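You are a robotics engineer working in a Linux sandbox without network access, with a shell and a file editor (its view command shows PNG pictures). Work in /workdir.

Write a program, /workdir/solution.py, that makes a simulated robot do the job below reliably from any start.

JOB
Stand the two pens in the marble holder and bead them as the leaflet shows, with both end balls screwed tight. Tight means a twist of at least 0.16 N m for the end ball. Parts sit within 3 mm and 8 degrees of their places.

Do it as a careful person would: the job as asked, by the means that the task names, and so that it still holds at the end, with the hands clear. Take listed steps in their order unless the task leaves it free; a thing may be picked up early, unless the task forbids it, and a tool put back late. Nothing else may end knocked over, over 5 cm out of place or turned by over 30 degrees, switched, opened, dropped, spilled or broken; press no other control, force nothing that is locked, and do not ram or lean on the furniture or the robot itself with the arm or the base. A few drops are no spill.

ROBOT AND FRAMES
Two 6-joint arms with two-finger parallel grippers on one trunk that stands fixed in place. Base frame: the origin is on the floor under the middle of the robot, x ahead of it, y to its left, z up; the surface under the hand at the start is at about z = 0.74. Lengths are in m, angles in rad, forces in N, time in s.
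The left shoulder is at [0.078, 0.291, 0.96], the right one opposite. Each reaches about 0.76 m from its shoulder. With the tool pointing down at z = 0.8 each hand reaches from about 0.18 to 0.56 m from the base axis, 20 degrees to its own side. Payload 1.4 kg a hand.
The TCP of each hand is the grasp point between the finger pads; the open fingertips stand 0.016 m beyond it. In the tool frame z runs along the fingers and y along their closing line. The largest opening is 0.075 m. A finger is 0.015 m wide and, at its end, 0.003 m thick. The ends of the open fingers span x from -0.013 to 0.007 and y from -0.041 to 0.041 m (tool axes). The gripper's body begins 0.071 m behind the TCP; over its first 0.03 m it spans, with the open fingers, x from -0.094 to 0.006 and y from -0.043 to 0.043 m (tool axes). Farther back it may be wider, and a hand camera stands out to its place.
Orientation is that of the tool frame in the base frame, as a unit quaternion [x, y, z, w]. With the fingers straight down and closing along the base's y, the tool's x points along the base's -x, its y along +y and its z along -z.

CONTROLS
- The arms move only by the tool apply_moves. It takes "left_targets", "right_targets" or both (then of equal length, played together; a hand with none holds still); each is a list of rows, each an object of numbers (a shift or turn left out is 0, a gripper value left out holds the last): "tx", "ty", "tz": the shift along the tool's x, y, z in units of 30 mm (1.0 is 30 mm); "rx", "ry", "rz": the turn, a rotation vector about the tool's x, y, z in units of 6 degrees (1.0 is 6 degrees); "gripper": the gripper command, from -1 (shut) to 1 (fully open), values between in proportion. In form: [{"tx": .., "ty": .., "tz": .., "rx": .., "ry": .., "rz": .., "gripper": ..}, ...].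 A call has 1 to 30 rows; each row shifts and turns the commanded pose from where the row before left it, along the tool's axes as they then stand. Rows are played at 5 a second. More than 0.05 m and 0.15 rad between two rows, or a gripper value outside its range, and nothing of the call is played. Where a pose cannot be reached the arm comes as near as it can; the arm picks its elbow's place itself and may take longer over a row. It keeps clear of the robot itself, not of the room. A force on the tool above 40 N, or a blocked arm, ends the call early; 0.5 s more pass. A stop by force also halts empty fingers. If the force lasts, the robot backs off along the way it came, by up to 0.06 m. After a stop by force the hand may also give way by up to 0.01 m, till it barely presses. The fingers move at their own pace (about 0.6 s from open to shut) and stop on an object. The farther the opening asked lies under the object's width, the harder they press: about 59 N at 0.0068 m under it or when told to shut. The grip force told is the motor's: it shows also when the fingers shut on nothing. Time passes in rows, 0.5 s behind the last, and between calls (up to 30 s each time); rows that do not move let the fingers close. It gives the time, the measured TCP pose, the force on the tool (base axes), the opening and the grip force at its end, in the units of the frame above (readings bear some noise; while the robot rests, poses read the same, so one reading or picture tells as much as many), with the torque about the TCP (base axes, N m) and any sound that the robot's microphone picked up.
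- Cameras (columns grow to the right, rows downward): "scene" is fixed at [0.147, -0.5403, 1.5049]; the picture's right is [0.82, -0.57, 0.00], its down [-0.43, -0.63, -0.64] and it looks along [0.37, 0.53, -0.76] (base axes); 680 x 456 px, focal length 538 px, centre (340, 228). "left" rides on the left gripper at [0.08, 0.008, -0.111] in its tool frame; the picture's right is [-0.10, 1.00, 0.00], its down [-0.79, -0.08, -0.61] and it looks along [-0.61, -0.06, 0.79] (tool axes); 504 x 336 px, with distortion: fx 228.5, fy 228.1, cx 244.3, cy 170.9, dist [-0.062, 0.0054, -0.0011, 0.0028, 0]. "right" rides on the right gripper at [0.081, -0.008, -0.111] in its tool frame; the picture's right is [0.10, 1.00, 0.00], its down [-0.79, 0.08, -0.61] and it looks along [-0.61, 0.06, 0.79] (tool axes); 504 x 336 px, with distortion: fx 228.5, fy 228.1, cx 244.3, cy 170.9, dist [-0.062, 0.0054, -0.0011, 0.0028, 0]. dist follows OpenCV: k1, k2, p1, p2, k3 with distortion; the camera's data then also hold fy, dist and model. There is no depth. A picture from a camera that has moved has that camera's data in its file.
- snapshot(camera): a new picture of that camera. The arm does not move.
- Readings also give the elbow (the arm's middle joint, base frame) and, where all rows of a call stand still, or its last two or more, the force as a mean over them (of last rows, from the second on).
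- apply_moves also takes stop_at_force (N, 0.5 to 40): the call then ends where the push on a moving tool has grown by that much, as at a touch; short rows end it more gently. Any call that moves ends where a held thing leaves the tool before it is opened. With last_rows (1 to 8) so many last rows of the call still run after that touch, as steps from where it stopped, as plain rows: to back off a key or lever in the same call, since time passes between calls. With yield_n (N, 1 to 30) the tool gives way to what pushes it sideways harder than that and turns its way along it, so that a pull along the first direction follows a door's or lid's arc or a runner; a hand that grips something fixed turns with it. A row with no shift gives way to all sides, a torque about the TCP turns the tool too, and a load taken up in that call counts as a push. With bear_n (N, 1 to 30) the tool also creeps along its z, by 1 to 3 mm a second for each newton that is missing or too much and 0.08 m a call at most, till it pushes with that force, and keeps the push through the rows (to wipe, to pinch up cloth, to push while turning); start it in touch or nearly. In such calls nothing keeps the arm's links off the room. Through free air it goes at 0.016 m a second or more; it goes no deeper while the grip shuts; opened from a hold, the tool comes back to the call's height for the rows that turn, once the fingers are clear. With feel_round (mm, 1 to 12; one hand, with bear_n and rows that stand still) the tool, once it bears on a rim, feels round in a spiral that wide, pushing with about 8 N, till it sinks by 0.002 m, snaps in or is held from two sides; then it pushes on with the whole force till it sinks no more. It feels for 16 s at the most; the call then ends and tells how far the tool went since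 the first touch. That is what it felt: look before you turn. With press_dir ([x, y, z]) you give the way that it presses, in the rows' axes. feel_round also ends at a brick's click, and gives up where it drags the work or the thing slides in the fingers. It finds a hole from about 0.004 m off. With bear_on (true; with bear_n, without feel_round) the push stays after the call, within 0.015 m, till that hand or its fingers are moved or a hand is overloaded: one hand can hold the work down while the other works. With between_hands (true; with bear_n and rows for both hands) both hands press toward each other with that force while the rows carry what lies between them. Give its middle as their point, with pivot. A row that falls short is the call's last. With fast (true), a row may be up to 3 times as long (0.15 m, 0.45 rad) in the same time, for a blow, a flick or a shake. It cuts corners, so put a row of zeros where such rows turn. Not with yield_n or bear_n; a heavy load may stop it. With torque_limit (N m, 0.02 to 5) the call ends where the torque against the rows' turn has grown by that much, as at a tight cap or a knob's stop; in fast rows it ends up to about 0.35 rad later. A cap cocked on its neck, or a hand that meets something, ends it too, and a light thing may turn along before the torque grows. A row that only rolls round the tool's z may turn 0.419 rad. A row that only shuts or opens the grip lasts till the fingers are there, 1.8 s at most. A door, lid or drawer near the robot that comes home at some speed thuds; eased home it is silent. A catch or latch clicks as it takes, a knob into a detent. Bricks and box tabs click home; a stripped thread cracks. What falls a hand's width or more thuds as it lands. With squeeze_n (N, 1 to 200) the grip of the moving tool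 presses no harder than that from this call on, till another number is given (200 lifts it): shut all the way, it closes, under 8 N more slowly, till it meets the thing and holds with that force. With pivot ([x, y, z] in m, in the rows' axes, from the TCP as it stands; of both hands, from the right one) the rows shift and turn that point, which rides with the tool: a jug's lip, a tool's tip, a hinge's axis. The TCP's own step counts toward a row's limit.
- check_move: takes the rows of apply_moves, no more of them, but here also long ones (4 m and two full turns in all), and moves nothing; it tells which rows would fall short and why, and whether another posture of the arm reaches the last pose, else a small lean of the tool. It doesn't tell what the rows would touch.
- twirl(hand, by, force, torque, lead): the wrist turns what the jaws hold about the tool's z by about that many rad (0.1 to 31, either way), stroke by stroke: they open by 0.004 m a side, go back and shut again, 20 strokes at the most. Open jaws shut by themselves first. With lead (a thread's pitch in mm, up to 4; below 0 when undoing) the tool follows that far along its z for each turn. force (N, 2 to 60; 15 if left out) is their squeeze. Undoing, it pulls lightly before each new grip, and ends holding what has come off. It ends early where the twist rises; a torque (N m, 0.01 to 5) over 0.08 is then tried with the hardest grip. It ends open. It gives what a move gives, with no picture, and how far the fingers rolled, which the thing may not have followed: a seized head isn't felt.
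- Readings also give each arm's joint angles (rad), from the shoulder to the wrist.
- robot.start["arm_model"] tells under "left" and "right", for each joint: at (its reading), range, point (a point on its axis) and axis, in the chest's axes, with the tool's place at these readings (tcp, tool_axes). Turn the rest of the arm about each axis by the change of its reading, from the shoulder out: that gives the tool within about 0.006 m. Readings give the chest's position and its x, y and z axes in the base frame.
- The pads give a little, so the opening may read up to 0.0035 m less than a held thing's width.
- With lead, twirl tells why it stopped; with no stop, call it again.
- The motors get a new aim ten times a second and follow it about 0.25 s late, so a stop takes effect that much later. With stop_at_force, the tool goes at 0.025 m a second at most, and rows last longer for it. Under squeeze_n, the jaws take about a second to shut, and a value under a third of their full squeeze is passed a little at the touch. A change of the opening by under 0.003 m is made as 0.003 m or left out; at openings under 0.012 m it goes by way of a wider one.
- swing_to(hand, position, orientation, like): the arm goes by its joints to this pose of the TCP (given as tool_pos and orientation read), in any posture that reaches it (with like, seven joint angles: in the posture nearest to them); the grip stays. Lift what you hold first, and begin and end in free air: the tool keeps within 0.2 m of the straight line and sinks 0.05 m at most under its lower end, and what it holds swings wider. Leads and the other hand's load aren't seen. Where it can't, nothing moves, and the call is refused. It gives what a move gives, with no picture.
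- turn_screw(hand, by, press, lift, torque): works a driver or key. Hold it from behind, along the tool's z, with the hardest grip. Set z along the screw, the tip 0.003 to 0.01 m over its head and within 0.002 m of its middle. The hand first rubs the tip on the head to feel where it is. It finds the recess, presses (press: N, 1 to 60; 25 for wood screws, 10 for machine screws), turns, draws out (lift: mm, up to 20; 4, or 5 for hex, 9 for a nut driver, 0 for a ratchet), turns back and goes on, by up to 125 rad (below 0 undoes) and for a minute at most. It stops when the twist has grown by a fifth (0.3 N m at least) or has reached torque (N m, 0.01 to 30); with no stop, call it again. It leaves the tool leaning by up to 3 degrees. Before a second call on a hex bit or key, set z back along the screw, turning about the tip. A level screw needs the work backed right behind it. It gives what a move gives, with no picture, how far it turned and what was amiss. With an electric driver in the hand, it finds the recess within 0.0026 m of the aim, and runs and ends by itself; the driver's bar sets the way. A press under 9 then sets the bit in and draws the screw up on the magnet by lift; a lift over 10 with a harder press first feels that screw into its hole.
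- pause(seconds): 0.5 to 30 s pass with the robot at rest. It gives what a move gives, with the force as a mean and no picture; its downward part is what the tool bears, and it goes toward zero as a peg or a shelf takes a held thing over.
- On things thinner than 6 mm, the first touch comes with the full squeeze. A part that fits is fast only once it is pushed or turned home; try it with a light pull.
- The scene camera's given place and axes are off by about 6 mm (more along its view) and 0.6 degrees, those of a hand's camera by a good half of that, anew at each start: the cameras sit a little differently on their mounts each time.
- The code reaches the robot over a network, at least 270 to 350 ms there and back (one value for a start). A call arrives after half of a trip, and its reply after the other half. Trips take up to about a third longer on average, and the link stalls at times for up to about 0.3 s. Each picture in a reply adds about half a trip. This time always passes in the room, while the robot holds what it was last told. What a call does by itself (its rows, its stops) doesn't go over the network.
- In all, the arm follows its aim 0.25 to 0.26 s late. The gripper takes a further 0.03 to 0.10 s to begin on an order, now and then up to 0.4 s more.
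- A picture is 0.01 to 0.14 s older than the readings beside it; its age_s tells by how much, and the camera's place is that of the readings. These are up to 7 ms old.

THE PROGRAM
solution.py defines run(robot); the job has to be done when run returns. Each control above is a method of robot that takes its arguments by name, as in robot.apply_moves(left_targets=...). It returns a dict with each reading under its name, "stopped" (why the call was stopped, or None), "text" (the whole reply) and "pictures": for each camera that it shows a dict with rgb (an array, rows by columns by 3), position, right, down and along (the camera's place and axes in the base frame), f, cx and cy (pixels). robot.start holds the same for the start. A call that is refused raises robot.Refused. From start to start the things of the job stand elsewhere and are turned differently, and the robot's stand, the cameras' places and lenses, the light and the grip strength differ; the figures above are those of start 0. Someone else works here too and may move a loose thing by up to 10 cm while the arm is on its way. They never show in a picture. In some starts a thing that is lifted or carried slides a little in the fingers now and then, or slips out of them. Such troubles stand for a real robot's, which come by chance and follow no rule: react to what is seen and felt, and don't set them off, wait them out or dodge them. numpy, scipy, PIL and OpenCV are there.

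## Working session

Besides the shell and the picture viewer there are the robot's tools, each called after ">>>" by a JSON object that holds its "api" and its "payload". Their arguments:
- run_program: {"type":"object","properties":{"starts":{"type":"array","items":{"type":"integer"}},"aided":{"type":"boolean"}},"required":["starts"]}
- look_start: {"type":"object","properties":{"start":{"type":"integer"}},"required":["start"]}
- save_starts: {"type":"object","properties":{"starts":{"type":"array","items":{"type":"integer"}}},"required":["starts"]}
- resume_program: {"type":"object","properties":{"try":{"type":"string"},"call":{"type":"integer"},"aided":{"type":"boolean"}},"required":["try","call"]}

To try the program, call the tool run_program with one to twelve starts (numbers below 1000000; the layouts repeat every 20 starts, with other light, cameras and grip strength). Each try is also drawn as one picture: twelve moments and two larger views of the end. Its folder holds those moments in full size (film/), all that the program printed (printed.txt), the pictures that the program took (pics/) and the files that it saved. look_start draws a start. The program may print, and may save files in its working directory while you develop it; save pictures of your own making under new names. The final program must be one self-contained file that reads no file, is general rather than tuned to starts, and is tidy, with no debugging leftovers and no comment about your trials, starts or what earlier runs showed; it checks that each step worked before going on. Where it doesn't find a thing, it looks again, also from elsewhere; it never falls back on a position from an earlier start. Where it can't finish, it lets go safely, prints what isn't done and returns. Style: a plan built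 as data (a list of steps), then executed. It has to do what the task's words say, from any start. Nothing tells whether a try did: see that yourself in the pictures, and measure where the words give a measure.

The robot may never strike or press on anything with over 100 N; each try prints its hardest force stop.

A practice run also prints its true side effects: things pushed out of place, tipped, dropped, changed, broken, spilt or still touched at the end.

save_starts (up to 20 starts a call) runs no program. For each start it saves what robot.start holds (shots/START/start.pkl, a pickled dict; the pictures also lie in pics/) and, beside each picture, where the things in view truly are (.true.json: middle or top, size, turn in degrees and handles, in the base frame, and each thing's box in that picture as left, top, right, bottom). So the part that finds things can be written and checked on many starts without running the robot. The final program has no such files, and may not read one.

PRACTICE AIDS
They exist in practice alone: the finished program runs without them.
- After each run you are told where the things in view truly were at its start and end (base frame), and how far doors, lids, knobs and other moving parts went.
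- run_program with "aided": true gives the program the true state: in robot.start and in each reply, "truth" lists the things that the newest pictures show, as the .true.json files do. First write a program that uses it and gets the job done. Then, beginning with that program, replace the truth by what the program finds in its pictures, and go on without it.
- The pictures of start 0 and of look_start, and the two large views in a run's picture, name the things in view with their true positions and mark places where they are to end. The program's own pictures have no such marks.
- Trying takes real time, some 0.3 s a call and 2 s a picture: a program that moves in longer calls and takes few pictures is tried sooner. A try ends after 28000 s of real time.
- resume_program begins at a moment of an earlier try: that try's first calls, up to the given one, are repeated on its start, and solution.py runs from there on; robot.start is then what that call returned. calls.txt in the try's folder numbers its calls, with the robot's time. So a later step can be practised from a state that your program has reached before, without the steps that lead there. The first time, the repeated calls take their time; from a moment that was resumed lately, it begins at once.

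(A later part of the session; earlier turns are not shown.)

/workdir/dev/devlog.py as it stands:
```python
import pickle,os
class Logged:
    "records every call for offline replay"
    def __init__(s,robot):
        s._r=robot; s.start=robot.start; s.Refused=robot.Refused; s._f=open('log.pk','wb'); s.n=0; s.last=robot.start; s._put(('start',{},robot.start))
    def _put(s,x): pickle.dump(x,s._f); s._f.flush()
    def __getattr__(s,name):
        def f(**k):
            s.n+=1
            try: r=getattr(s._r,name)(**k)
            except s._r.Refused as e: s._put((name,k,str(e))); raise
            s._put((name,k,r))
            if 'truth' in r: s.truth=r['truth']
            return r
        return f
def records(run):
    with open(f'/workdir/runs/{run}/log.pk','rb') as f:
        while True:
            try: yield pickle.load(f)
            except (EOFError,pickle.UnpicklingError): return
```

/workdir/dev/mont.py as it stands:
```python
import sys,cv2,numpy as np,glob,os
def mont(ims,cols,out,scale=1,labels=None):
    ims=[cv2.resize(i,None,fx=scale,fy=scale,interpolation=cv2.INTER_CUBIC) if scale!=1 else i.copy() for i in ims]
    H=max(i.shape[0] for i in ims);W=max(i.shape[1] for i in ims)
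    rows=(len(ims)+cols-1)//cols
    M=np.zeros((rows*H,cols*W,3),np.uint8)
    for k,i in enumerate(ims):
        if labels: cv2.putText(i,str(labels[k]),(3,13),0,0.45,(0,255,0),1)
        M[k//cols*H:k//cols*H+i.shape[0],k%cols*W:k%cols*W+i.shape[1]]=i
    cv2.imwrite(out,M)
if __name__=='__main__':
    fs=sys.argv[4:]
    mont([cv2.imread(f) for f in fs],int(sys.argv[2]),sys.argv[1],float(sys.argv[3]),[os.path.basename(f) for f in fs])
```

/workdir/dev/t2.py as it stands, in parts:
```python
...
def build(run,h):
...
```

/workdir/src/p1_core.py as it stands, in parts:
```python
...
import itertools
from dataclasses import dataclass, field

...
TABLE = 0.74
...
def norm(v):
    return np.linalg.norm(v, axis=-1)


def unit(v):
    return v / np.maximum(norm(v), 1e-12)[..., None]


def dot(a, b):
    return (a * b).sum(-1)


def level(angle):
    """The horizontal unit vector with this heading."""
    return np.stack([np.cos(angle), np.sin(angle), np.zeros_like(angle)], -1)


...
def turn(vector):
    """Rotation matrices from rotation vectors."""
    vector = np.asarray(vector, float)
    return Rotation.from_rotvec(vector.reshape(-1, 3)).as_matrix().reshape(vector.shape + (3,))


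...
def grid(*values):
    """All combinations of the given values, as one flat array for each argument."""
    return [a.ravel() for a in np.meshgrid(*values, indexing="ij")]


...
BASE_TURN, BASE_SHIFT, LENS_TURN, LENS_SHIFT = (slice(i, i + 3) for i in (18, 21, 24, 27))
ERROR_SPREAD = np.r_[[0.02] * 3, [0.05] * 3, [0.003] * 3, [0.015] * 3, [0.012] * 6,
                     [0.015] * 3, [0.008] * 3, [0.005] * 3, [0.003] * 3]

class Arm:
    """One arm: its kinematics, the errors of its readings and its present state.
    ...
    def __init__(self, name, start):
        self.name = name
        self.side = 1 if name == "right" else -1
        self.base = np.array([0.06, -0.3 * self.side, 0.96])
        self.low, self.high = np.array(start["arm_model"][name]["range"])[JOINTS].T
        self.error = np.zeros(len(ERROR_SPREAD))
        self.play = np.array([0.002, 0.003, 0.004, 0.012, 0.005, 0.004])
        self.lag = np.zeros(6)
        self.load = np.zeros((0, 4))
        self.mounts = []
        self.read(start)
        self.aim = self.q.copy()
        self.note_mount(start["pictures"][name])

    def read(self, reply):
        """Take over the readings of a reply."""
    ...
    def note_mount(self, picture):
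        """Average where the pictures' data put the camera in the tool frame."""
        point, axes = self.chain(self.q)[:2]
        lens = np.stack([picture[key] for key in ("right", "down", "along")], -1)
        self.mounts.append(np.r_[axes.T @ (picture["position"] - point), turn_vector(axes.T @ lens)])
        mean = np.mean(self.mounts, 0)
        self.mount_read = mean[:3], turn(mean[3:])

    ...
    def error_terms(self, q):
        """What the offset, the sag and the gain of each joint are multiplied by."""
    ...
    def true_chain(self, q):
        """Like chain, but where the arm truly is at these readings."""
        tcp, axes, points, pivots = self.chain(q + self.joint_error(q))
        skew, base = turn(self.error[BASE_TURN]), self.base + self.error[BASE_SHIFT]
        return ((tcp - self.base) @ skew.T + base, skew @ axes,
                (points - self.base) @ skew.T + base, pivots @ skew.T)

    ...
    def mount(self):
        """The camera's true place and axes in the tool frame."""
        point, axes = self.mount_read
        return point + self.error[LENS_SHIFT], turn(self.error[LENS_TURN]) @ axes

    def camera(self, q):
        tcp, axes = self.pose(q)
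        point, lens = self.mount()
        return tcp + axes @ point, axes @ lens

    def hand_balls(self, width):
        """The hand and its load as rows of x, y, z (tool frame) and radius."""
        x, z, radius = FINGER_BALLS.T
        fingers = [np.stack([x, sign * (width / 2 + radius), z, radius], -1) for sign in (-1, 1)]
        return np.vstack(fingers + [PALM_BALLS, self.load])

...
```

>>> {"api": "run_program", "payload": {"starts": [50,51,52,53,54,55,56,57,58,59], "aided": true}}

```text
start 50: the program ran to its end; ended at 80 s after 44 calls; force stops 0; side effects: none; picture: runs/030_start50/film.png
truly, at the start (base frame, m): marble pen holder middle [0.432, -0.02, 0.768], turned 4.0 degrees; beadable pen middle [0.204, -0.029, 0.758], turned 178.0 degrees; round bead middle [0.422, -0.303, 0.748], turned 30.0 degrees; disc bead middle [0.325, 0.168, 0.759], turned -90.0 degrees; melon bead middle [0.226, -0.216, 0.748], turned -161.0 degrees; disc bead middle [0.265, -0.192, 0.759], turned -90.0 degrees; round bead middle [0.176, 0.082, 0.748], turned -117.0 degrees; beadable pen middle [0.258, -0.032, 0.758], turned -2.0 degrees; round bead middle [0.433, 0.235, 0.748], turned 136.0 degrees; hexagon bead middle [0.214, -0.153, 0.748], turned -88.0 degrees; barrel bead middle [0.463, 0.071, 0.748], turned -39.0 degrees; hexagon bead middle [0.406, -0.255, 0.758], turned 53.0 degrees; end ball middle [0.306, 0.201, 0.749], turned 134.0 degrees; end ball middle [0.389, -0.145, 0.749], turned -56.0 degrees; pen rest middle [0.233, -0.001, 0.747], turned -93.0 degrees; bead board middle [0.355, 0.14, 0.751], turned -90.0 degrees
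truly, at the end (base frame, m): marble pen holder middle [0.432, -0.02, 0.768], turned 4.0 degrees; beadable pen middle [0.204, -0.029, 0.758], turned 178.0 degrees; round bead middle [0.422, -0.303, 0.748], turned 30.0 degrees; disc bead middle [0.325, 0.168, 0.759], turned -90.0 degrees; melon bead middle [0.226, -0.216, 0.748], turned -161.0 degrees; disc bead middle [0.265, -0.192, 0.759], turned -90.0 degrees; round bead middle [0.176, 0.082, 0.748], turned -117.0 degrees; beadable pen middle [0.258, -0.032, 0.758], turned -2.0 degrees; round bead middle [0.433, 0.235, 0.748], turned 136.0 degrees; hexagon bead middle [0.214, -0.153, 0.748], turned -88.0 degrees; barrel bead middle [0.463, 0.071, 0.748], turned -39.0 degrees; hexagon bead middle [0.406, -0.255, 0.758], turned 53.0 degrees; end ball middle [0.306, 0.201, 0.749], turned 134.0 degrees; end ball middle [0.389, -0.145, 0.749], turned -56.0 degrees; letter tile middle [0.324, -0.54, 0.769], turned -90.0 degrees; letter tile middle [0.37, -0.54, 0.769], turned -90.0 degrees

start 51: the program ran to its end; ended at 75 s after 44 calls; force stops 0; side effects: none; picture: runs/030_start51/film.png
truly, at the start (base frame, m): marble pen holder middle [0.525, -0.013, 0.768], turned -73.0 degrees; beadable pen middle [0.252, -0.011, 0.758], turned -178.0 degrees; round bead middle [0.503, -0.195, 0.758], turned 94.0 degrees; disc bead middle [0.396, 0.242, 0.759], turned -100.0 degrees; melon bead middle [0.391, -0.095, 0.748], turned 142.0 degrees; disc bead middle [0.315, -0.142, 0.759], turned -90.0 degrees; round bead middle [0.245, 0.105, 0.748], turned -144.0 degrees; beadable pen middle [0.305, -0.009, 0.758], turned 3.0 degrees; round bead middle [0.387, 0.283, 0.748], turned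 148.0 degrees; hexagon bead middle [0.435, -0.028, 0.748], turned 83.0 degrees; barrel bead middle [0.436, 0.105, 0.748], turned -70.0 degrees; hexagon bead middle [0.592, -0.112, 0.75], turned -50.0 degrees; end ball middle [0.268, 0.263, 0.749], turned 60.0 degrees; end ball middle [0.393, -0.256, 0.749], turned -178.0 degrees; spare bead middle [0.327, 0.198, 0.763], turned -100.0 degrees; pen rest middle [0.277, 0.019, 0.747], turned -88.0 degrees
truly, at the end (base frame, m): marble pen holder middle [0.525, -0.013, 0.768], turned -73.0 degrees; beadable pen middle [0.252, -0.011, 0.758], turned -178.0 degrees; round bead middle [0.503, -0.195, 0.758], turned 94.0 degrees; disc bead middle [0.396, 0.242, 0.759], turned -100.0 degrees; melon bead middle [0.391, -0.095, 0.748], turned 142.0 degrees; disc bead middle [0.315, -0.142, 0.759], turned -90.0 degrees; round bead middle [0.245, 0.105, 0.748], turned -144.0 degrees; beadable pen middle [0.305, -0.009, 0.758], turned 3.0 degrees; round bead middle [0.387, 0.283, 0.748], turned 148.0 degrees; hexagon bead middle [0.435, -0.028, 0.748], turned 83.0 degrees; barrel bead middle [0.436, 0.105, 0.748], turned -70.0 degrees; hexagon bead middle [0.592, -0.112, 0.75], turned -50.0 degrees; end ball middle [0.268, 0.263, 0.749], turned 60.0 degrees; end ball middle [0.393, -0.256, 0.749], turned -178.0 degrees; letter tile middle [0.328, -0.49, 0.769], turned -90.0 degrees; letter tile middle [0.374, -0.49, 0.769], turned -90.0 degrees

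start 52: the program ran to its end; ended at 77 s after 44 calls; force stops 0; side effects: none; picture: runs/030_start52/film.png
truly, at the start (base frame, m): marble pen holder middle [0.436, -0.062, 0.768], turned -48.0 degrees; beadable pen middle [0.238, -0.055, 0.758], turned 179.0 degrees; round bead middle [0.343, -0.015, 0.748], turned -155.0 degrees; disc bead middle [0.304, 0.163, 0.759], turned -93.0 degrees; melon bead middle [0.351, -0.308, 0.748], turned 51.0 degrees; disc bead middle [0.256, -0.191, 0.759], turned -87.0 degrees; round bead middle [0.348, 0.216, 0.748], turned 162.0 degrees; beadable pen middle [0.291, -0.057, 0.758], turned -1.0 degrees; round bead middle [0.351, 0.081, 0.758], turned 9.0 degrees; hexagon bead middle [0.302, -0.305, 0.748], turned 10.0 degrees; barrel bead middle [0.492, 0.082, 0.748], turned -137.0 degrees; hexagon bead middle [0.176, -0.198, 0.748], turned -154.0 degrees; end ball middle [0.303, 0.216, 0.749], turned 34.0 degrees; end ball middle [0.357, -0.209, 0.759], turned 92.0 degrees; pen rest middle [0.265, -0.027, 0.747], turned -92.0 degrees; spare bead middle [0.241, 0.111, 0.763], turned -93.0 degrees
truly, at the end (base frame, m): marble pen holder middle [0.436, -0.062, 0.768], turned -48.0 degrees; beadable pen middle [0.238, -0.055, 0.758], turned 179.0 degrees; round bead middle [0.343, -0.015, 0.748], turned -155.0 degrees; disc bead middle [0.304, 0.163, 0.759], turned -93.0 degrees; melon bead middle [0.351, -0.308, 0.748], turned 51.0 degrees; disc bead middle [0.256, -0.191, 0.759], turned -87.0 degrees; round bead middle [0.348, 0.216, 0.748], turned 162.0 degrees; beadable pen middle [0.291, -0.057, 0.758], turned -1.0 degrees; round bead middle [0.351, 0.081, 0.758], turned 9.0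 degrees; hexagon bead middle [0.302, -0.305, 0.748], turned 10.0 degrees; barrel bead middle [0.492, 0.082, 0.748], turned -137.0 degrees; hexagon bead middle [0.176, -0.198, 0.748], turned -154.0 degrees; end ball middle [0.303, 0.216, 0.749], turned 34.0 degrees; end ball middle [0.357, -0.209, 0.759], turned 92.0 degrees; letter tile middle [0.324, -0.54, 0.769], turned -90.0 degrees; letter tile middle [0.37, -0.54, 0.769], turned -90.0 degrees

start 53: the program ran to its end; ended at 77 s after 44 calls; force stops 0; side effects: none; picture: runs/030_start53/film.png
truly, at the start (base frame, m): marble pen holder middle [0.452, 0.067, 0.768], turned 178.0 degrees; beadable pen middle [0.293, 0.059, 0.758], turned -179.0 degrees; round bead middle [0.232, 0.106, 0.748], turned -140.0 degrees; disc bead middle [0.383, 0.243, 0.759], turned -86.0 degrees; melon bead middle [0.427, -0.222, 0.748], turned -156.0 degrees; disc bead middle [0.305, -0.103, 0.759], turned -91.0 degrees; round bead middle [0.539, 0.241, 0.748], turned 119.0 degrees; beadable pen middle [0.347, 0.059, 0.758], turned 1.0 degrees; round bead middle [0.511, 0.158, 0.748], turned -41.0 degrees; hexagon bead middle [0.501, -0.177, 0.758], turned 87.0 degrees; barrel bead middle [0.227, 0.269, 0.748], turned -106.0 degrees; hexagon bead middle [0.259, -0.052, 0.748], turned -8.0 degrees; end ball middle [0.405, 0.307, 0.749], turned -155.0 degrees; end ball middle [0.397, -0.006, 0.749], turned 166.0 degrees; spare bead middle [0.327, 0.183, 0.763], turned -86.0 degrees; bead board middle [0.415, 0.217, 0.751], turned -86.0 degrees
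truly, at the end (base frame, m): marble pen holder middle [0.452, 0.067, 0.768], turned 178.0 degrees; beadable pen middle [0.293, 0.059, 0.758], turned -179.0 degrees; round bead middle [0.232, 0.106, 0.748], turned -140.0 degrees; disc bead middle [0.383, 0.243, 0.759], turned -86.0 degrees; melon bead middle [0.427, -0.222, 0.748], turned -156.0 degrees; disc bead middle [0.305, -0.103, 0.759], turned -91.0 degrees; round bead middle [0.539, 0.241, 0.748], turned 119.0 degrees; beadable pen middle [0.347, 0.059, 0.758], turned 1.0 degrees; round bead middle [0.511, 0.158, 0.748], turned -41.0 degrees; hexagon bead middle [0.501, -0.177, 0.758], turned 87.0 degrees; barrel bead middle [0.227, 0.269, 0.748], turned -106.0 degrees; hexagon bead middle [0.259, -0.052, 0.748], turned -8.0 degrees; end ball middle [0.405, 0.307, 0.749], turned -155.0 degrees; end ball middle [0.397, -0.006, 0.749], turned 166.0 degrees; letter tile middle [0.282, -0.44, 0.769], turned -90.0 degrees; letter tile middle [0.328, -0.44, 0.769], turned -90.0 degrees

start 54: the program ran to its end; ended at 78 s after 44 calls; force stops 0; side effects: none; picture: runs/030_start54/film.png
truly, at the start (base frame, m): marble pen holder middle [0.491, 0.083, 0.768], turned -46.0 degrees; beadable pen middle [0.301, 0.065, 0.758], turned 179.0 degrees; round bead middle [0.251, -0.097, 0.748], turned -168.0 degrees; disc bead middle [0.389, 0.257, 0.759], turned -86.0 degrees; melon bead middle [0.554, -0.039, 0.748], turned 171.0 degrees; disc bead middle [0.315, -0.092, 0.759], turned -90.0 degrees; round bead middle [0.383, 0.338, 0.748], turned -129.0 degrees; beadable pen middle [0.355, 0.063, 0.758], turned -1.0 degrees; round bead middle [0.268, 0.221, 0.748], turned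 48.0 degrees; hexagon bead middle [0.27, -0.218, 0.748], turned 27.0 degrees; barrel bead middle [0.25, 0.081, 0.748], turned 9.0 degrees; hexagon bead middle [0.494, -0.047, 0.748], turned 161.0 degrees; end ball middle [0.256, 0.292, 0.749], turned -40.0 degrees; end ball middle [0.426, -0.192, 0.749], turned 27.0 degrees; pen rest middle [0.329, 0.093, 0.747], turned -92.0 degrees; spare bead middle [0.334, 0.197, 0.763], turned -86.0 degrees
truly, at the end (base frame, m): marble pen holder middle [0.491, 0.083, 0.768], turned -46.0 degrees; beadable pen middle [0.301, 0.065, 0.758], turned 179.0 degrees; round bead middle [0.251, -0.097, 0.748], turned -168.0 degrees; disc bead middle [0.389, 0.257, 0.759], turned -86.0 degrees; melon bead middle [0.554, -0.039, 0.748], turned 171.0 degrees; disc bead middle [0.315, -0.092, 0.759], turned -90.0 degrees; round bead middle [0.383, 0.338, 0.748], turned -129.0 degrees; beadable pen middle [0.355, 0.063, 0.758], turned -1.0 degrees; round bead middle [0.268, 0.221, 0.748], turned 48.0 degrees; barrel bead middle [0.25, 0.081, 0.748], turned 9.0 degrees; hexagon bead middle [0.494, -0.047, 0.748], turned 161.0 degrees; end ball middle [0.256, 0.292, 0.749], turned -40.0 degrees; end ball middle [0.426, -0.192, 0.749], turned 27.0 degrees; letter tile middle [0.374, -0.44, 0.769], turned -90.0 degrees; letter tile middle [0.42, -0.44, 0.769], turned -90.0 degrees; tile holder middle [0.375, -0.44, 0.751], turned -90.0 degrees

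start 55: the program ran to its end; ended at 78 s after 44 calls; force stops 0; side effects: none; picture: runs/030_start55/film.png
truly, at the start (base frame, m): marble pen holder middle [0.409, 0.103, 0.768], turned 165.0 degrees; beadable pen middle [0.243, 0.059, 0.758], turned -179.0 degrees; round bead middle [0.329, -0.202, 0.748], turned -45.0 degrees; disc bead middle [0.365, 0.272, 0.759], turned -99.0 degrees; melon bead middle [0.203, -0.068, 0.748], turned -79.0 degrees; disc bead middle [0.291, -0.079, 0.759], turned -88.0 degrees; round bead middle [0.202, 0.044, 0.748], turned 85.0 degrees; beadable pen middle [0.297, 0.059, 0.758], turned 1.0 degrees; round bead middle [0.22, 0.3, 0.748], turned 94.0 degrees; hexagon bead middle [0.393, -0.219, 0.748], turned -14.0 degrees; barrel bead middle [0.403, 0.26, 0.758], turned 148.0 degrees; hexagon bead middle [0.338, 0.024, 0.748], turned 165.0 degrees; end ball middle [0.243, 0.169, 0.749], turned -10.0 degrees; end ball middle [0.435, -0.042, 0.749], turned 151.0 degrees; spare bead middle [0.297, 0.226, 0.763], turned -99.0 degrees; bead board middle [0.39, 0.239, 0.751], turned -99.0 degrees
truly, at the end (base frame, m): marble pen holder middle [0.409, 0.103, 0.768], turned 165.0 degrees; beadable pen middle [0.243, 0.059, 0.758], turned -179.0 degrees; disc bead middle [0.365, 0.272, 0.759], turned -99.0 degrees; melon bead middle [0.203, -0.068, 0.748], turned -79.0 degrees; disc bead middle [0.291, -0.079, 0.759], turned -88.0 degrees; round bead middle [0.202, 0.044, 0.748], turned 85.0 degrees; beadable pen middle [0.297, 0.059, 0.758], turned 1.0 degrees; round bead middle [0.22, 0.3, 0.748], turned 94.0 degrees; hexagon bead middle [0.393, -0.219, 0.748], turned -14.0 degrees; barrel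 bead middle [0.403, 0.26, 0.758], turned 148.0 degrees; end ball middle [0.243, 0.169, 0.749], turned -10.0 degrees; end ball middle [0.435, -0.042, 0.749], turned 151.0 degrees; letter tile middle [0.324, -0.44, 0.769], turned -90.0 degrees; letter tile middle [0.37, -0.44, 0.769], turned -90.0 degrees; tile holder middle [0.325, -0.44, 0.751], turned -90.0 degrees; letter tile middle [0.416, -0.44, 0.769], turned -90.0 degrees

start 56: the program ran to its end; ended at 77 s after 44 calls; force stops 0; side effects: none; picture: runs/030_start56/film.png
truly, at the start (base frame, m): marble pen holder middle [0.572, 0.026, 0.768], turned -92.0 degrees; beadable pen middle [0.393, 0.059, 0.758], turned -179.0 degrees; round bead middle [0.346, -0.01, 0.748], turned -81.0 degrees; disc bead middle [0.489, 0.273, 0.759], turned -91.0 degrees; melon bead middle [0.624, 0.127, 0.748], turned -147.0 degrees; disc bead middle [0.445, -0.091, 0.759], turned -94.0 degrees; round bead middle [0.527, 0.282, 0.758], turned 160.0 degrees; beadable pen middle [0.447, 0.059, 0.758], turned 1.0 degrees; round bead middle [0.332, 0.18, 0.748], turned -27.0 degrees; hexagon bead middle [0.378, -0.052, 0.748], turned -80.0 degrees; barrel bead middle [0.478, 0.159, 0.748], turned 45.0 degrees; hexagon bead middle [0.445, -0.233, 0.748], turned -169.0 degrees; end ball middle [0.436, 0.329, 0.749], turned 74.0 degrees; end ball middle [0.636, 0.032, 0.749], turned -165.0 degrees; letter tile middle [0.382, -0.44, 0.769], turned -90.0 degrees; letter tile middle [0.428, -0.44, 0.769], turned -90.0 degrees
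truly, at the end (base frame, m): marble pen holder middle [0.572, 0.026, 0.768], turned -92.0 degrees; beadable pen middle [0.393, 0.059, 0.758], turned -179.0 degrees; round bead middle [0.346, -0.01, 0.748], turned -81.0 degrees; disc bead middle [0.489, 0.273, 0.759], turned -91.0 degrees; melon bead middle [0.624, 0.127, 0.748], turned -147.0 degrees; disc bead middle [0.445, -0.091, 0.759], turned -94.0 degrees; round bead middle [0.527, 0.282, 0.758], turned 160.0 degrees; beadable pen middle [0.447, 0.059, 0.758], turned 1.0 degrees; round bead middle [0.332, 0.18, 0.748], turned -27.0 degrees; hexagon bead middle [0.378, -0.052, 0.748], turned -80.0 degrees; barrel bead middle [0.478, 0.159, 0.748], turned 45.0 degrees; hexagon bead middle [0.445, -0.233, 0.748], turned -169.0 degrees; end ball middle [0.436, 0.329, 0.749], turned 74.0 degrees; end ball middle [0.636, 0.032, 0.749], turned -165.0 degrees; letter tile middle [0.382, -0.44, 0.769], turned -90.0 degrees; letter tile middle [0.428, -0.44, 0.769], turned -90.0 degrees

start 57: the program ran to its end; ended at 77 s after 44 calls; force stops 0; side effects: none; picture: runs/030_start57/film.png
truly, at the start (base frame, m): marble pen holder middle [0.491, -0.057, 0.768], turned -77.0 degrees; beadable pen middle [0.3, -0.045, 0.758], turned 178.0 degrees; round bead middle [0.353, -0.364, 0.748], turned 109.0 degrees; disc bead middle [0.488, 0.113, 0.759], turned -92.0 degrees; melon bead middle [0.399, -0.346, 0.748], turned 126.0 degrees; disc bead middle [0.365, -0.224, 0.759], turned -95.0 degrees; round bead middle [0.449, 0.097, 0.758], turned -127.0 degrees; beadable pen middle [0.353, -0.048, 0.758], turned -2.0 degrees; round bead middle [0.293, 0.178, 0.748], turned -13.0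 degrees; hexagon bead middle [0.295, -0.206, 0.748], turned -84.0 degrees; barrel bead middle [0.554, 0.166, 0.748], turned 146.0 degrees; hexagon bead middle [0.46, -0.402, 0.748], turned -133.0 degrees; end ball middle [0.606, 0.074, 0.759], turned -165.0 degrees; end ball middle [0.578, -0.039, 0.749], turned 116.0 degrees; pen rest middle [0.328, -0.018, 0.747], turned -93.0 degrees; bead board middle [0.452, -0.26, 0.751], turned -95.0 degrees
truly, at the end (base frame, m): marble pen holder middle [0.491, -0.057, 0.768], turned -77.0 degrees; beadable pen middle [0.3, -0.045, 0.758], turned 178.0 degrees; round bead middle [0.353, -0.364, 0.748], turned 109.0 degrees; disc bead middle [0.488, 0.113, 0.759], turned -92.0 degrees; melon bead middle [0.399, -0.346, 0.748], turned 126.0 degrees; disc bead middle [0.365, -0.224, 0.759], turned -95.0 degrees; round bead middle [0.449, 0.097, 0.758], turned -127.0 degrees; beadable pen middle [0.353, -0.048, 0.758], turned -2.0 degrees; round bead middle [0.293, 0.178, 0.748], turned -13.0 degrees; hexagon bead middle [0.295, -0.206, 0.748], turned -84.0 degrees; barrel bead middle [0.554, 0.166, 0.748], turned 146.0 degrees; hexagon bead middle [0.46, -0.402, 0.748], turned -133.0 degrees; end ball middle [0.606, 0.074, 0.759], turned -165.0 degrees; end ball middle [0.578, -0.039, 0.749], turned 116.0 degrees; letter tile middle [0.332, -0.59, 0.769], turned -90.0 degrees; letter tile middle [0.378, -0.59, 0.769], turned -90.0 degrees

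start 58: the program ran to its end; ended at 75 s after 44 calls; force stops 0; side effects: none; picture: runs/030_start58/film.png
truly, at the start (base frame, m): marble pen holder middle [0.509, -0.056, 0.768], turned -80.0 degrees; beadable pen middle [0.329, -0.032, 0.758], turned 167.0 degrees; round bead middle [0.434, -0.022, 0.748], turned -16.0 degrees; disc bead middle [0.425, 0.168, 0.759], turned -90.0 degrees; melon bead middle [0.399, -0.293, 0.748], turned 117.0 degrees; disc bead middle [0.327, -0.173, 0.759], turned -88.0 degrees; round bead middle [0.5, 0.056, 0.748], turned 28.0 degrees; beadable pen middle [0.381, -0.045, 0.758], turned -13.0 degrees; round bead middle [0.486, 0.228, 0.748], turned -40.0 degrees; hexagon bead middle [0.465, -0.313, 0.748], turned 48.0 degrees; barrel bead middle [0.519, 0.107, 0.758], turned -102.0 degrees; hexagon bead middle [0.436, -0.196, 0.758], turned -9.0 degrees; end ball middle [0.471, 0.201, 0.747], turned -1.0 degrees; end ball middle [0.582, -0.076, 0.749], turned 76.0 degrees; spare bead middle [0.365, 0.112, 0.763], turned -90.0 degrees; pen rest middle [0.362, -0.011, 0.747], turned -104.0 degrees
truly, at the end (base frame, m): marble pen holder middle [0.509, -0.056, 0.768], turned -80.0 degrees; beadable pen middle [0.329, -0.032, 0.758], turned 167.0 degrees; round bead middle [0.434, -0.022, 0.748], turned -16.0 degrees; disc bead middle [0.425, 0.168, 0.759], turned -90.0 degrees; melon bead middle [0.399, -0.293, 0.748], turned 117.0 degrees; disc bead middle [0.327, -0.173, 0.759], turned -88.0 degrees; round bead middle [0.5, 0.056, 0.748], turned 28.0 degrees; beadable pen middle [0.381, -0.045, 0.758], turned -13.0 degrees; round bead middle [0.486, 0.228, 0.748], turned -40.0 degrees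; hexagon bead middle [0.465, -0.313, 0.748], turned 48.0 degrees; barrel bead middle [0.519, 0.107, 0.758], turned -102.0 degrees; hexagon bead middle [0.436, -0.196, 0.758], turned -9.0 degrees; end ball middle [0.471, 0.201, 0.747], turned -1.0 degrees; end ball middle [0.582, -0.076, 0.749], turned 76.0 degrees; letter tile middle [0.332, -0.54, 0.769], turned -90.0 degrees; letter tile middle [0.378, -0.54, 0.769], turned -90.0 degrees

start 59: the program ran to its end; ended at 80 s after 44 calls; force stops 0; side effects: none; picture: runs/030_start59/film.png
truly, at the start (base frame, m): marble pen holder middle [0.609, -0.064, 0.768], turned -137.0 degrees; beadable pen middle [0.393, -0.091, 0.758], turned -179.0 degrees; round bead middle [0.37, -0.372, 0.748], turned 59.0 degrees; disc bead middle [0.446, 0.135, 0.759], turned -84.0 degrees; melon bead middle [0.637, -0.304, 0.758], turned 91.0 degrees; disc bead middle [0.454, -0.254, 0.759], turned -92.0 degrees; round bead middle [0.328, 0.117, 0.748], turned -6.0 degrees; beadable pen middle [0.447, -0.091, 0.758], turned 1.0 degrees; round bead middle [0.686, 0.125, 0.749], turned -81.0 degrees; hexagon bead middle [0.413, -0.294, 0.748], turned 116.0 degrees; barrel bead middle [0.493, -0.027, 0.748], turned -139.0 degrees; hexagon bead middle [0.588, -0.162, 0.748], turned 72.0 degrees; end ball middle [0.353, -0.055, 0.749], turned -78.0 degrees; end ball middle [0.574, -0.282, 0.759], turned -115.0 degrees; spare bead middle [0.393, 0.073, 0.763], turned -84.0 degrees; pen rest middle [0.42, -0.062, 0.747], turned -90.0 degrees
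truly, at the end (base frame, m): marble pen holder middle [0.609, -0.064, 0.768], turned -137.0 degrees; beadable pen middle [0.393, -0.091, 0.758], turned -179.0 degrees; round bead middle [0.37, -0.372, 0.748], turned 59.0 degrees; disc bead middle [0.446, 0.135, 0.759], turned -84.0 degrees; melon bead middle [0.637, -0.304, 0.758], turned 91.0 degrees; disc bead middle [0.454, -0.254, 0.759], turned -92.0 degrees; beadable pen middle [0.447, -0.091, 0.758], turned 1.0 degrees; round bead middle [0.686, 0.125, 0.749], turned -81.0 degrees; hexagon bead middle [0.413, -0.294, 0.748], turned 116.0 degrees; barrel bead middle [0.493, -0.027, 0.748], turned -139.0 degrees; hexagon bead middle [0.588, -0.162, 0.748], turned 72.0 degrees; end ball middle [0.353, -0.055, 0.749], turned -78.0 degrees; end ball middle [0.574, -0.282, 0.759], turned -115.0 degrees; letter tile middle [0.382, -0.59, 0.769], turned -90.0 degrees; letter tile middle [0.428, -0.59, 0.769], turned -90.0 degrees; letter tile middle [0.474, -0.59, 0.769], turned -90.0 degrees
```

```bash
cd /workdir; cat > src/p2_view.py <<'E'


# ----------------------------------------------------------------------------------------------
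# Pictures
# ----------------------------------------------------------------------------------------------

# In the tool frame, with y counted from the pad: a finger's corners, and its outline in the picture.
FINGER_CORNERS = np.array([[0.006, 0.003, 0.016], [0.006, 0, 0.016], [-0.007, 0, 0.016],
                           [0.006, 0.027, -0.052], [0.006, 0.027, -0.08], [0.006, 0, -0.08],
                           [-0.03, 0, -0.02], [-0.09, 0, -0.06]])
PALM_CORNERS = np.array([[0.006, y, z] for y in (-0.05, 0.05) for z in (-0.06, -0.11)])
FINGER_BACK = np.array([[0.006, 0.003, 0.012], [0.006, 0.009, -0.010], [0.006, 0.025, -0.050]])
FINGER_FRONT = np.array([[-0.008, 0, 0.012], [-0.015, 0, -0.002], [-0.036, 0, -0.030]])

# Log colours to redness, blueness and lightness. Lightness counts less, as shadows change it.
TO_TONE = np.array([[1, -1, 0], [0, -1, 1], [0.12, 0.16, 0.07]], np.float32)


def climb(score, start, steps, rounds=5, first=2):
    """The best point of a vectorised score, and its value, searched on ever finer grids."""
    best, steps = np.array(start, float), np.array(steps, float)
    for reach in [first] + [2 if len(steps) < 4 else 1] * rounds:
        options = best + np.stack(grid(*[np.arange(-reach, reach + 1)] * len(steps)), -1) * steps
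        values = np.concatenate([score(part) for part in np.array_split(options, len(options) // 300 + 1)])
        best, steps = options[np.argmax(values)], steps * (0.4 if len(steps) < 4 else 0.65)
    return best, values.max()


def circle(count):
    return level(np.arange(count) * 2 * np.pi / count)


def pick_pixels(image, pixels):
    """The image's values at these pixel positions; zero outside it."""
    flat = np.zeros((-(-pixels.size // 2048) * 1024, 2), np.float32)
    flat[:pixels.size // 2] = pixels.reshape(-1, 2)
    values = cv2.remap(image, flat.reshape(-1, 1024, 2), None, cv2.INTER_LINEAR)
    values = values.reshape((-1,) + image.shape[2:])[:pixels.size // 2]
    return values.reshape(pixels.shape[:-1] + image.shape[2:])


class View:
    """A picture from a hand camera, with the readings at which it was taken."""

    def __init__(self, arm, picture):
        self.arm, self.q, self.width = arm, arm.q.copy(), arm.width
        self.rgb = np.ascontiguousarray(picture["rgb"], np.uint8)
        self.focal = np.array([picture["f"], picture["fy"]], np.float32)
        self.middle = np.array([picture["cx"], picture["cy"]], np.float32)
        self.distortion = [float(k) for k in picture["dist"]]
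        self.place()

    def place(self):
        self.eye, self.axes = self.arm.camera(self.q)

    def pixels(self, local):
        """Pixel positions of points given in the camera's own frame."""
        x, y, z = np.moveaxis(local.astype(np.float32), -1, 0)
        behind = z < 0.3 * (np.abs(x) + np.abs(y))
        z = np.where(behind, np.float32(1), z)
        x, y = np.where(behind, np.float32(3), x / z), y / z
        k1, k2, p1, p2, k3 = self.distortion
        r2 = x * x + y * y
        scale = 1 + r2 * (k1 + r2 * (k2 + r2 * k3)) + 2 * (p1 * y + p2 * x)
        return np.stack([x * scale + p2 * r2, y * scale + p1 * r2], -1) * self.focal + self.middle

    def project(self, points):
        return self.pixels((points - self.eye) @ self.axes)

    @cached_property
    def open_area(self):
        """1 where the own hand leaves the picture free, else 0."""
        point, lens = self.arm.mount()
        area = np.ones(self.rgb.shape[:2], np.uint8)
        finger = FINGER_CORNERS + [0, self.width / 2, 0]
        for corners in (finger, finger * [1, -1, 1], PALM_CORNERS):
            outline = self.pixels((corners - point) @ lens).round().astype(np.int32)
            cv2.fillConvexPoly(area, cv2.convexHull(outline), 0)
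        return cv2.erode(area, np.ones((3, 3), np.uint8), borderValue=0)

    def shows(self, points):
        return pick_pixels(self.open_area, self.project(points)) > 0

    def tones(self, blur):
        return cv2.GaussianBlur(np.log(self.rgb + np.float32(16)) @ TO_TONE.T, (0, 0), blur)

    @cached_property
    def sharp(self):
        return self.tones(0.6)

    def forget(self):
        """Drop what can be worked out again."""
        for name in ("open_area", "sharp"):
            self.__dict__.pop(name, None)


def fit_mount(views):
    """Where the camera sits on its hand, told by the outline of the open fingers."""
    arm, view = views[0].arm, views[0]
    point, lens = arm.mount_read
    share = np.linspace(0, 1, 12, endpoint=False)[:, None]
    edges, outward = [], []
    for corners, way in ((FINGER_BACK, 1), (FINGER_FRONT, -1)):
        line = np.vstack([a + share * (b - a) for a, b in zip(corners, corners[1:])])
        edges += [(line + [0, view.width / 2, 0]) * [1, side, 1] for side in (1, -1)]
        outward += [np.tile([way * side, 0], (len(line), 1)) for side in (1, -1)]
    edges, outward = np.vstack(edges), np.vstack(outward)
    backdrop = np.percentile([v.rgb.mean(-1) for v in views], 70, axis=0).astype(np.float32)
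    shift = np.zeros(3)
    for blur, step, reach in ((3.0, 0.002, 7), (1.0, 0.0005, 3)):
        slope = cv2.Sobel(cv2.GaussianBlur(backdrop, (0, 0), blur), -1, 1, 0)
        shift = climb(lambda shifts: (outward[:, 0] * pick_pixels(
            slope, view.pixels((edges - point - shifts[:, None]) @ lens))).mean(-1),
            shift, [step] * 3, 3, reach)[0]
    return shift
E
sed -i 's/^from dataclasses import dataclass, field/from dataclasses import dataclass, field\nfrom functools import cached_property/' src/p1_core.py
cat > dev/build.py <<'E'
import glob
def source(): return ''.join(open(f).read() for f in sorted(glob.glob('/workdir/src/p*.py')))
def module():
    import sys,importlib
    s=source(); p='/workdir/dev/prog.py'
    try: same=open(p).read()==s
    except OSError: same=False
    if not same: open(p,'w').write(s)
    return importlib.import_module('prog')
E
cat > dev/sv.py <<'E'
import sys; sys.path[:0]=['/workdir/dev']
import build; build.module()
from prog import *
from devlog import records
from mont import mont
import glob,os,pickle,time
np.set_printoptions(precision=2,suppress=True,linewidth=170)
RUNS=sorted((os.path.basename(d) for d in glob.glob('/workdir/runs/029*')+glob.glob('/workdir/runs/030*')))
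NAMES=['holder','gold','pink','white','melon','white','pink','purple','teal','yellow','barrel','orange','ball','ball']
def load(run):
    V=[]; T={}
    for n,k,r in records(run):
        if n=='start': A={c:Arm(c,r) for c in('left','right')}
        if n=='apply_moves':
            for a in A.values(): a.read(r)
        if n=='snapshot': a=A[k['camera']]; p=r['pictures'][a.name]; a.note_mount(p); V.append(View(a,p)); V[-1].pic=p
        for t in r.get('truth',[]): T[(t['name'],*np.round(t['centre'],2))]=t
    for v in V: v.place()
    return list(A.values()),V,list(T.values())
E
cat > dev/fing.py <<'E'
from sv import *
out=[];S=[]; IM=[[],[]]
Z=np.arange(.024,-.062,-.0002); 
for run in RUNS:
    A,V,T=load(run)
    for a in A:
        vs=[v for v in V if v.arm is a]; t=time.time(); s=fit_mount(vs); S.append(s*[1,a.side,1]); p,L=a.mount_read
        g=np.percentile([v.rgb.mean(-1) for v in vs],70,axis=0).astype(np.float32)
        for sg in(1,-1):
            z,y=np.meshgrid(Z,np.arange(-.008,.035,.0002),indexing='ij'); IM[0].append(pick_pixels(g,vs[0].pixels((np.stack([0*z+.006,sg*(y+.0375),z],-1)-p-s)@L)))
            z,x=np.meshgrid(Z,np.arange(.016,-.06,-.0002),indexing='ij'); IM[1].append(pick_pixels(g,vs[0].pixels((np.stack([x,0*z+sg*.0375,z],-1)-p-s)@L)))
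S=np.array(S)*1e3; print(S.T.round(1),S.mean(0),S.std(0),time.time()-t)
M=[np.mean(i,0) for i in IM]
for z in(.015,.014,.012,.009,.006,.002,-.002,-.006,-.01,-.014,-.02,-.03,-.04,-.05):
    i=np.argmin(abs(Z-z)); d=[np.gradient(m[i]) for m in M]; print(z,'back y %.1f'%(-8+.2*d[0].argmax()),'front x %.1f'%(16-.2*(40+d[1][40:].argmax())))
cv2.imwrite('/workdir/tmp/a.png',np.hstack(M+[np.std(i,0)*4 for i in IM]))
E
python3 dev/fing.py
```

```text
[[ 3.   5.4 -2.9  1.8 -5.4  1.1  2.8  2.1 -0.7  5.  -0.1  1.2 -0.6  6.9  1.3 -0.7  0.8 -2.  -1.5 -2.3  1.2 -0.2  2.4  2.   3.4 -0.3 -1.2 -1.9  2.8 -2.7  7.6 -0.1 -0.7
   1.4 -1.1  1.5 -0.2  5.2 -0.2 -2.2]
 [ 3.6  2.5 -1.   0.9  3.   3.4 -0.1 -1.2  1.9  3.6  3.5 -0.2  0.8 -1.  -0.7  1.   3.   2.  -1.5  0.6 -1.6 -1.7 -4.8  2.4  2.  -1.3  2.2  4.  -2.   4.8 -4.   4.2  2.
   1.6 -0.4 -0.3  1.4  2.   0.1  1.4]
 [-1.4  1.8  4.8 -4.8  1.9  0.2 -4.7 -0.3  7.4  0.7  2.9 -0.6  4.5  3.9 -0.1  5.8  5.   2.   0.8  3.6 -2.4  0.4  3.   4.7 -3.6  6.5  2.6  5.4  1.   2.  -3.2  0.3  2.
  -5.8  3.5  2.6  1.5  0.3 -3.3  1. ]] [0.8  0.91 1.3 ] [2.71 2.21 3.16] 0.134995698928833
0.015 back y 4.0 front x -4.2
0.014 back y 4.2 front x -5.0
0.012 back y 4.4 front x -5.0
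0.009 back y 5.0 front x -7.8
0.006 back y 5.4 front x -9.8
0.002 back y 6.2 front x -14.4
-0.002 back y 7.0 front x -16.8
-0.006 back y 7.6 front x -20.4
-0.01 back y 8.4 front x -22.6
-0.014 back y 10.0 front x -25.0
-0.02 back y 12.4 front x -28.8
-0.03 back y 16.8 front x -35.4
-0.04 back y 20.8 front x -43.2
-0.05 back y 24.4 front x -59.4[ WARN:0@6.791] global loadsave.cpp:1063 imwrite_ Unsupported depth image for selected encoder is fallbacked to CV_8U.
```

View /workdir/tmp/a.png

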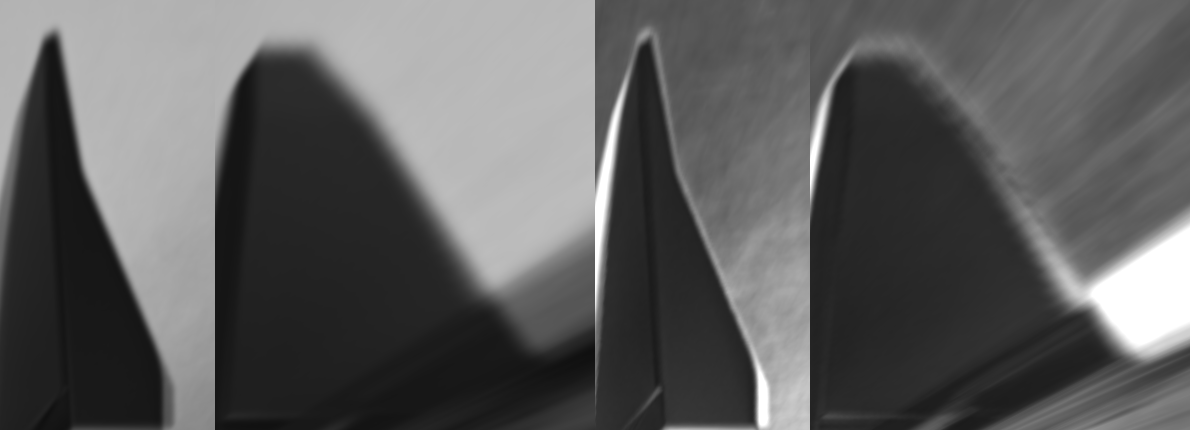

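```bash
cd /workdir; python3 - <<'E'
s=open('src/p2_view.py').read()
i=s.index('FINGER_BACK');j=s.index('# Log colours')
s=s[:i]+'''FINGER_OUTLINE = np.array([[5.2, 23.6, -49.0], [5.2, 8.4, -11.3], [5.2, 3.8, 15.0], [5.2, 2.6, 16.6],
                           [-4.5, 0, 14.5], [-15.2, 0, 0.7], [-36.2, 0, -31.3]]) / 1000

'''+s[j:]
i=s.index('def fit_mount')
s=s[:i]+'''def fit_mount(views):
    """How far the camera sits from its given place, told by the outline of the open fingers."""
    view = views[0]
    point, lens = view.arm.mount_read
    share = np.linspace(0.05, 0.95, 10)[:, None]
    edges, outward = [], []
    for side in (1, -1):
        corners = (FINGER_OUTLINE + [0, view.width / 2, 0]) * [1, side, 1] - point
        for a, b in zip(corners, corners[1:]):
            along = unit(view.pixels(b @ lens) - view.pixels(a @ lens))
            edges += list(a + share * (b - a))
            outward += [side * along[::-1] * [-1, 1]] * len(share)
    backdrop = np.percentile([v.rgb.mean(-1) for v in views], 70, axis=0).astype(np.float32)
    shift = np.zeros(3)
    for blur, step, reach in ((3.0, 0.002, 7), (1.0, 0.0005, 3)):
        slope = np.dstack(np.gradient(cv2.GaussianBlur(backdrop, (0, 0), blur))[::-1])
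        shift = climb(lambda shifts: dot(pick_pixels(slope, view.pixels((edges - shifts[:, None]) @ lens)),
                                         outward).mean(-1), shift, [step] * 3, 3, reach)[0]
    return shift
'''
open('src/p2_view.py','w').write(s)
s=open('dev/fing.py').read()
s=s.replace('0*z+.006','0*z+.0052').replace("print(S.T.round(1),","print(S.T.round(1)[:,:16],").replace("np.hstack(M+[np.std(i,0)*4 for i in IM])","np.hstack(M+[np.std(i,0)*4 for i in IM]).astype(np.uint8)")
s+="d=np.gradient(M[0],axis=0)[:60]; print('apex',[(round(-8+.2*j,1),round(Z[d[:,j].argmin()]*1e3,1)) for j in range(42,64,2)])"
open('dev/fing.py','w').write(s)
E
python3 dev/fing.py
```

```text
[[ 2.1  4.4 -3.7  0.9 -6.4  0.   1.9  1.  -1.6  4.1 -0.9  0.4 -1.8  6.2  0.4 -1.8]
 [ 3.6  2.5 -1.1  0.9  2.9  3.4 -0.4 -1.3  1.8  3.5  3.4 -0.3  0.6 -1.  -0.8  1. ]
 [-2.8  0.6  4.  -6.1  1.  -0.8 -5.6 -1.7  6.4 -0.4  1.4 -2.3  4.2  2.5 -1.3  4.9]] [-0.12  0.83  0.15] [2.73 2.24 3.26] 0.1838974952697754
0.015 back y 3.8 front x -5.2
0.014 back y 3.8 front x -5.4
0.012 back y 4.2 front x -5.8
0.009 back y 4.8 front x -8.0
0.006 back y 5.2 front x -11.4
0.002 back y 6.0 front x -14.0
-0.002 back y 6.8 front x -17.4
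-0.006 back y 7.4 front x -19.4
-0.01 back y 8.2 front x -22.2
-0.014 back y 9.4 front x -25.2
-0.02 back y 12.0 front x -29.4
-0.03 back y 16.0 front x -35.8
-0.04 back y 20.4 front x -42.6
-0.05 back y 24.2 front x -59.8
apex [(0.4, np.float64(14.6)), (0.8, np.float64(15.0)), (1.2, np.float64(15.4)), (1.6, np.float64(15.6)), (2.0, np.float64(15.8)), (2.4, np.float64(16.0)), (2.8, np.float64(16.2)), (3.2, np.float64(16.2)), (3.6, np.float64(16.2)), (4.0, np.float64(16.0)), (4.4, np.float64(12.2))]
```

```bash
cd /workdir; python3 - <<'E'
s=open('src/p1_core.py').read()
s=s.replace("[0.005] * 3, [0.003] * 3]","[0.005] * 3, [0.0005] * 3]")
s=s.replace("""        point, axes = self.mount_read
        return point + self.error[LENS_SHIFT], turn(self.error[LENS_TURN]) @ axes
""","""        point, axes = self.mount_read
        skew = turn(self.error[LENS_TURN])
        return skew @ point + self.error[LENS_SHIFT], skew @ axes
""")
s=s.replace("""        self.error = np.zeros(len(ERROR_SPREAD))
""","""        self.error = np.zeros(len(ERROR_SPREAD))
        self.expected_error = np.zeros(len(ERROR_SPREAD))
        self.table_tone = np.zeros(3, np.float32)
""")
s=s.replace("""    def hand_balls(self, width):""",'''    def sight(self, q, rays, points):
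        """By how much (rad) the rays of pictures taken at q miss these points, and how that
        changes with the points and with the arm's errors."""
        tcp, axes, joints, pivots = self.true_chain(q)
        shift, lens = self.mount()
        reach = points - tcp - axes @ shift
        first = unit(np.cross(rays, [0.0, 1.0, 0.0]))
        across = np.stack([first, np.cross(rays, first)], -2) @ np.swapaxes(axes @ lens, -1, -2)
        by_point = across / norm(reach)[:, None, None]
        by_joint = np.cross(pivots, points[:, None] - joints)[:, None] * self.error_terms(q)[..., None]
        fixed, tool = np.broadcast_to(np.eye(3), axes.shape), np.swapaxes(axes, -1, -2)
        moves = np.concatenate([by_joint.reshape(len(points), -1, 3),
                                np.cross(fixed, (points - self.base)[:, None]), fixed,
                                np.cross(tool, (points - tcp)[:, None]), tool], 1)
        return dot(by_point, reach[:, None]), by_point, -by_point @ np.swapaxes(moves, -1, -2)

    def hand_balls(self, width):''')
open('src/p1_core.py','w').write(s)
s=open('src/p2_view.py').read()
s=s.replace('''        return cv2.GaussianBlur(np.log(self.rgb + np.float32(16)) @ TO_TONE.T, (0, 0), blur)
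''','''        """The picture in tones, counted from that of the table."""
        tones = np.log(self.rgb + np.float32(16)) @ TO_TONE.T - self.arm.table_tone
        return cv2.GaussianBlur(tones, (0, 0), blur)
''')
s=s.replace('''    @cached_property
    def open_area''','''    def ray_to(self, points):
        return unit((points - self.eye) @ self.axes)

    @cached_property
    def open_area''')
s+='''

WORK_AREA = np.array([[0.10, -0.46], [0.76, 0.44]])


def area_grid(spacing, height, area=WORK_AREA):
    """Points (rows along x, columns along y) that cover an area at one height."""
    x, y = np.meshgrid(*(np.arange(low, high, spacing) for low, high in area.T), indexing="ij")
    return np.stack([x, y, np.full_like(x, height)], -1)


def table_tone(views):
    """The tone that the table has in one camera's pictures."""
    points = area_grid(0.01, TABLE, np.array([[0.22, -0.36], [0.48, 0.28]]))
    samples = np.vstack([pick_pixels(view.tones(1.5), view.project(points))[view.shows(points)]
                         for view in views])
    return np.median(samples, 0)


def find_blobs(view):
    """Spots of a bead's size that differ from all round them: their rays, tones and strengths."""
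    points = area_grid(0.002, 0.752, WORK_AREA + [[-0.04], [0.04]])
    toward = unit(view.eye - points)
    seen = view.shows(points) & (toward[..., 2] > 0.42) & (norm(view.eye - points) < 0.6)
    local = ((points[seen] - view.eye) @ view.axes).astype(np.float32)
    if not len(local):
        return np.zeros((0, 3)), np.zeros((0, 3)), np.zeros(0)
    side = unit(np.cross(local, np.array([0, 1, 0], np.float32)))
    down = unit(np.cross(local, side))
    middle, tones = view.pixels(local), view.tones(0.9)
    right, below = (view.pixels(local + 0.001 * way) - middle for way in (side, down))

    def ring(image, radius, count):
        return np.array([pick_pixels(image, middle + radius * (float(x) * right + float(y) * below))
                         for x, y, _ in circle(count)])

    inside, around = ring(tones, 5.0, 6), ring(tones, 13.0, 12)
    tone = inside.mean(0)
    gaps = np.sort(norm(around - tone), 0)
    strength = np.zeros(seen.shape, np.float32)
    strength[seen] = (gaps[:4].mean(0) - norm(inside - tone).mean(0)) * ring(view.open_area, 10.0, 8).min(0)
    strength = cv2.GaussianBlur(strength, (0, 0), 0.8)
    peaks = np.flatnonzero(((strength == cv2.dilate(strength, np.ones((11, 11), np.uint8)))
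                            & (strength > 0.04))[seen])
    return unit(local[peaks].astype(float)), tone[peaks], strength[seen][peaks]
'''
open('src/p2_view.py','w').write(s)
E
cat > dev/t10.py <<'E'
from sv import *
A,V,T=load(RUNS[int(sys.argv[1])]); out=[]
for a in A:
    vs=[v for v in V if v.arm is a]; a.error[LENS_SHIFT]=fit_mount(vs); [v.place() for v in vs]; a.table_tone=table_tone(vs); print(a.table_tone)
t=time.time()
for v in V[:6]+V[10:16]:
    r,tone,s=find_blobs(v); im=v.rgb[...,::-1].copy(); im[v.open_area==0]//=2; im[v.open_area==0]+=np.uint8([0,40,0])
    for p,ss in zip(v.pixels(r),s): cv2.circle(im,tuple(p.round().astype(int)),11,(255,0,0),1); cv2.putText(im,'%d'%(ss*100),tuple(p.astype(int)+10),0,.4,(255,0,0))
    out.append(im)
print(time.time()-t); mont(out,4,'/workdir/tmp/a.png')
E
python3 dev/t10.py 5
```

```text
[ 0.18 -0.21  1.74]
[ 0.19 -0.24  1.76]
0.8412148952484131
```

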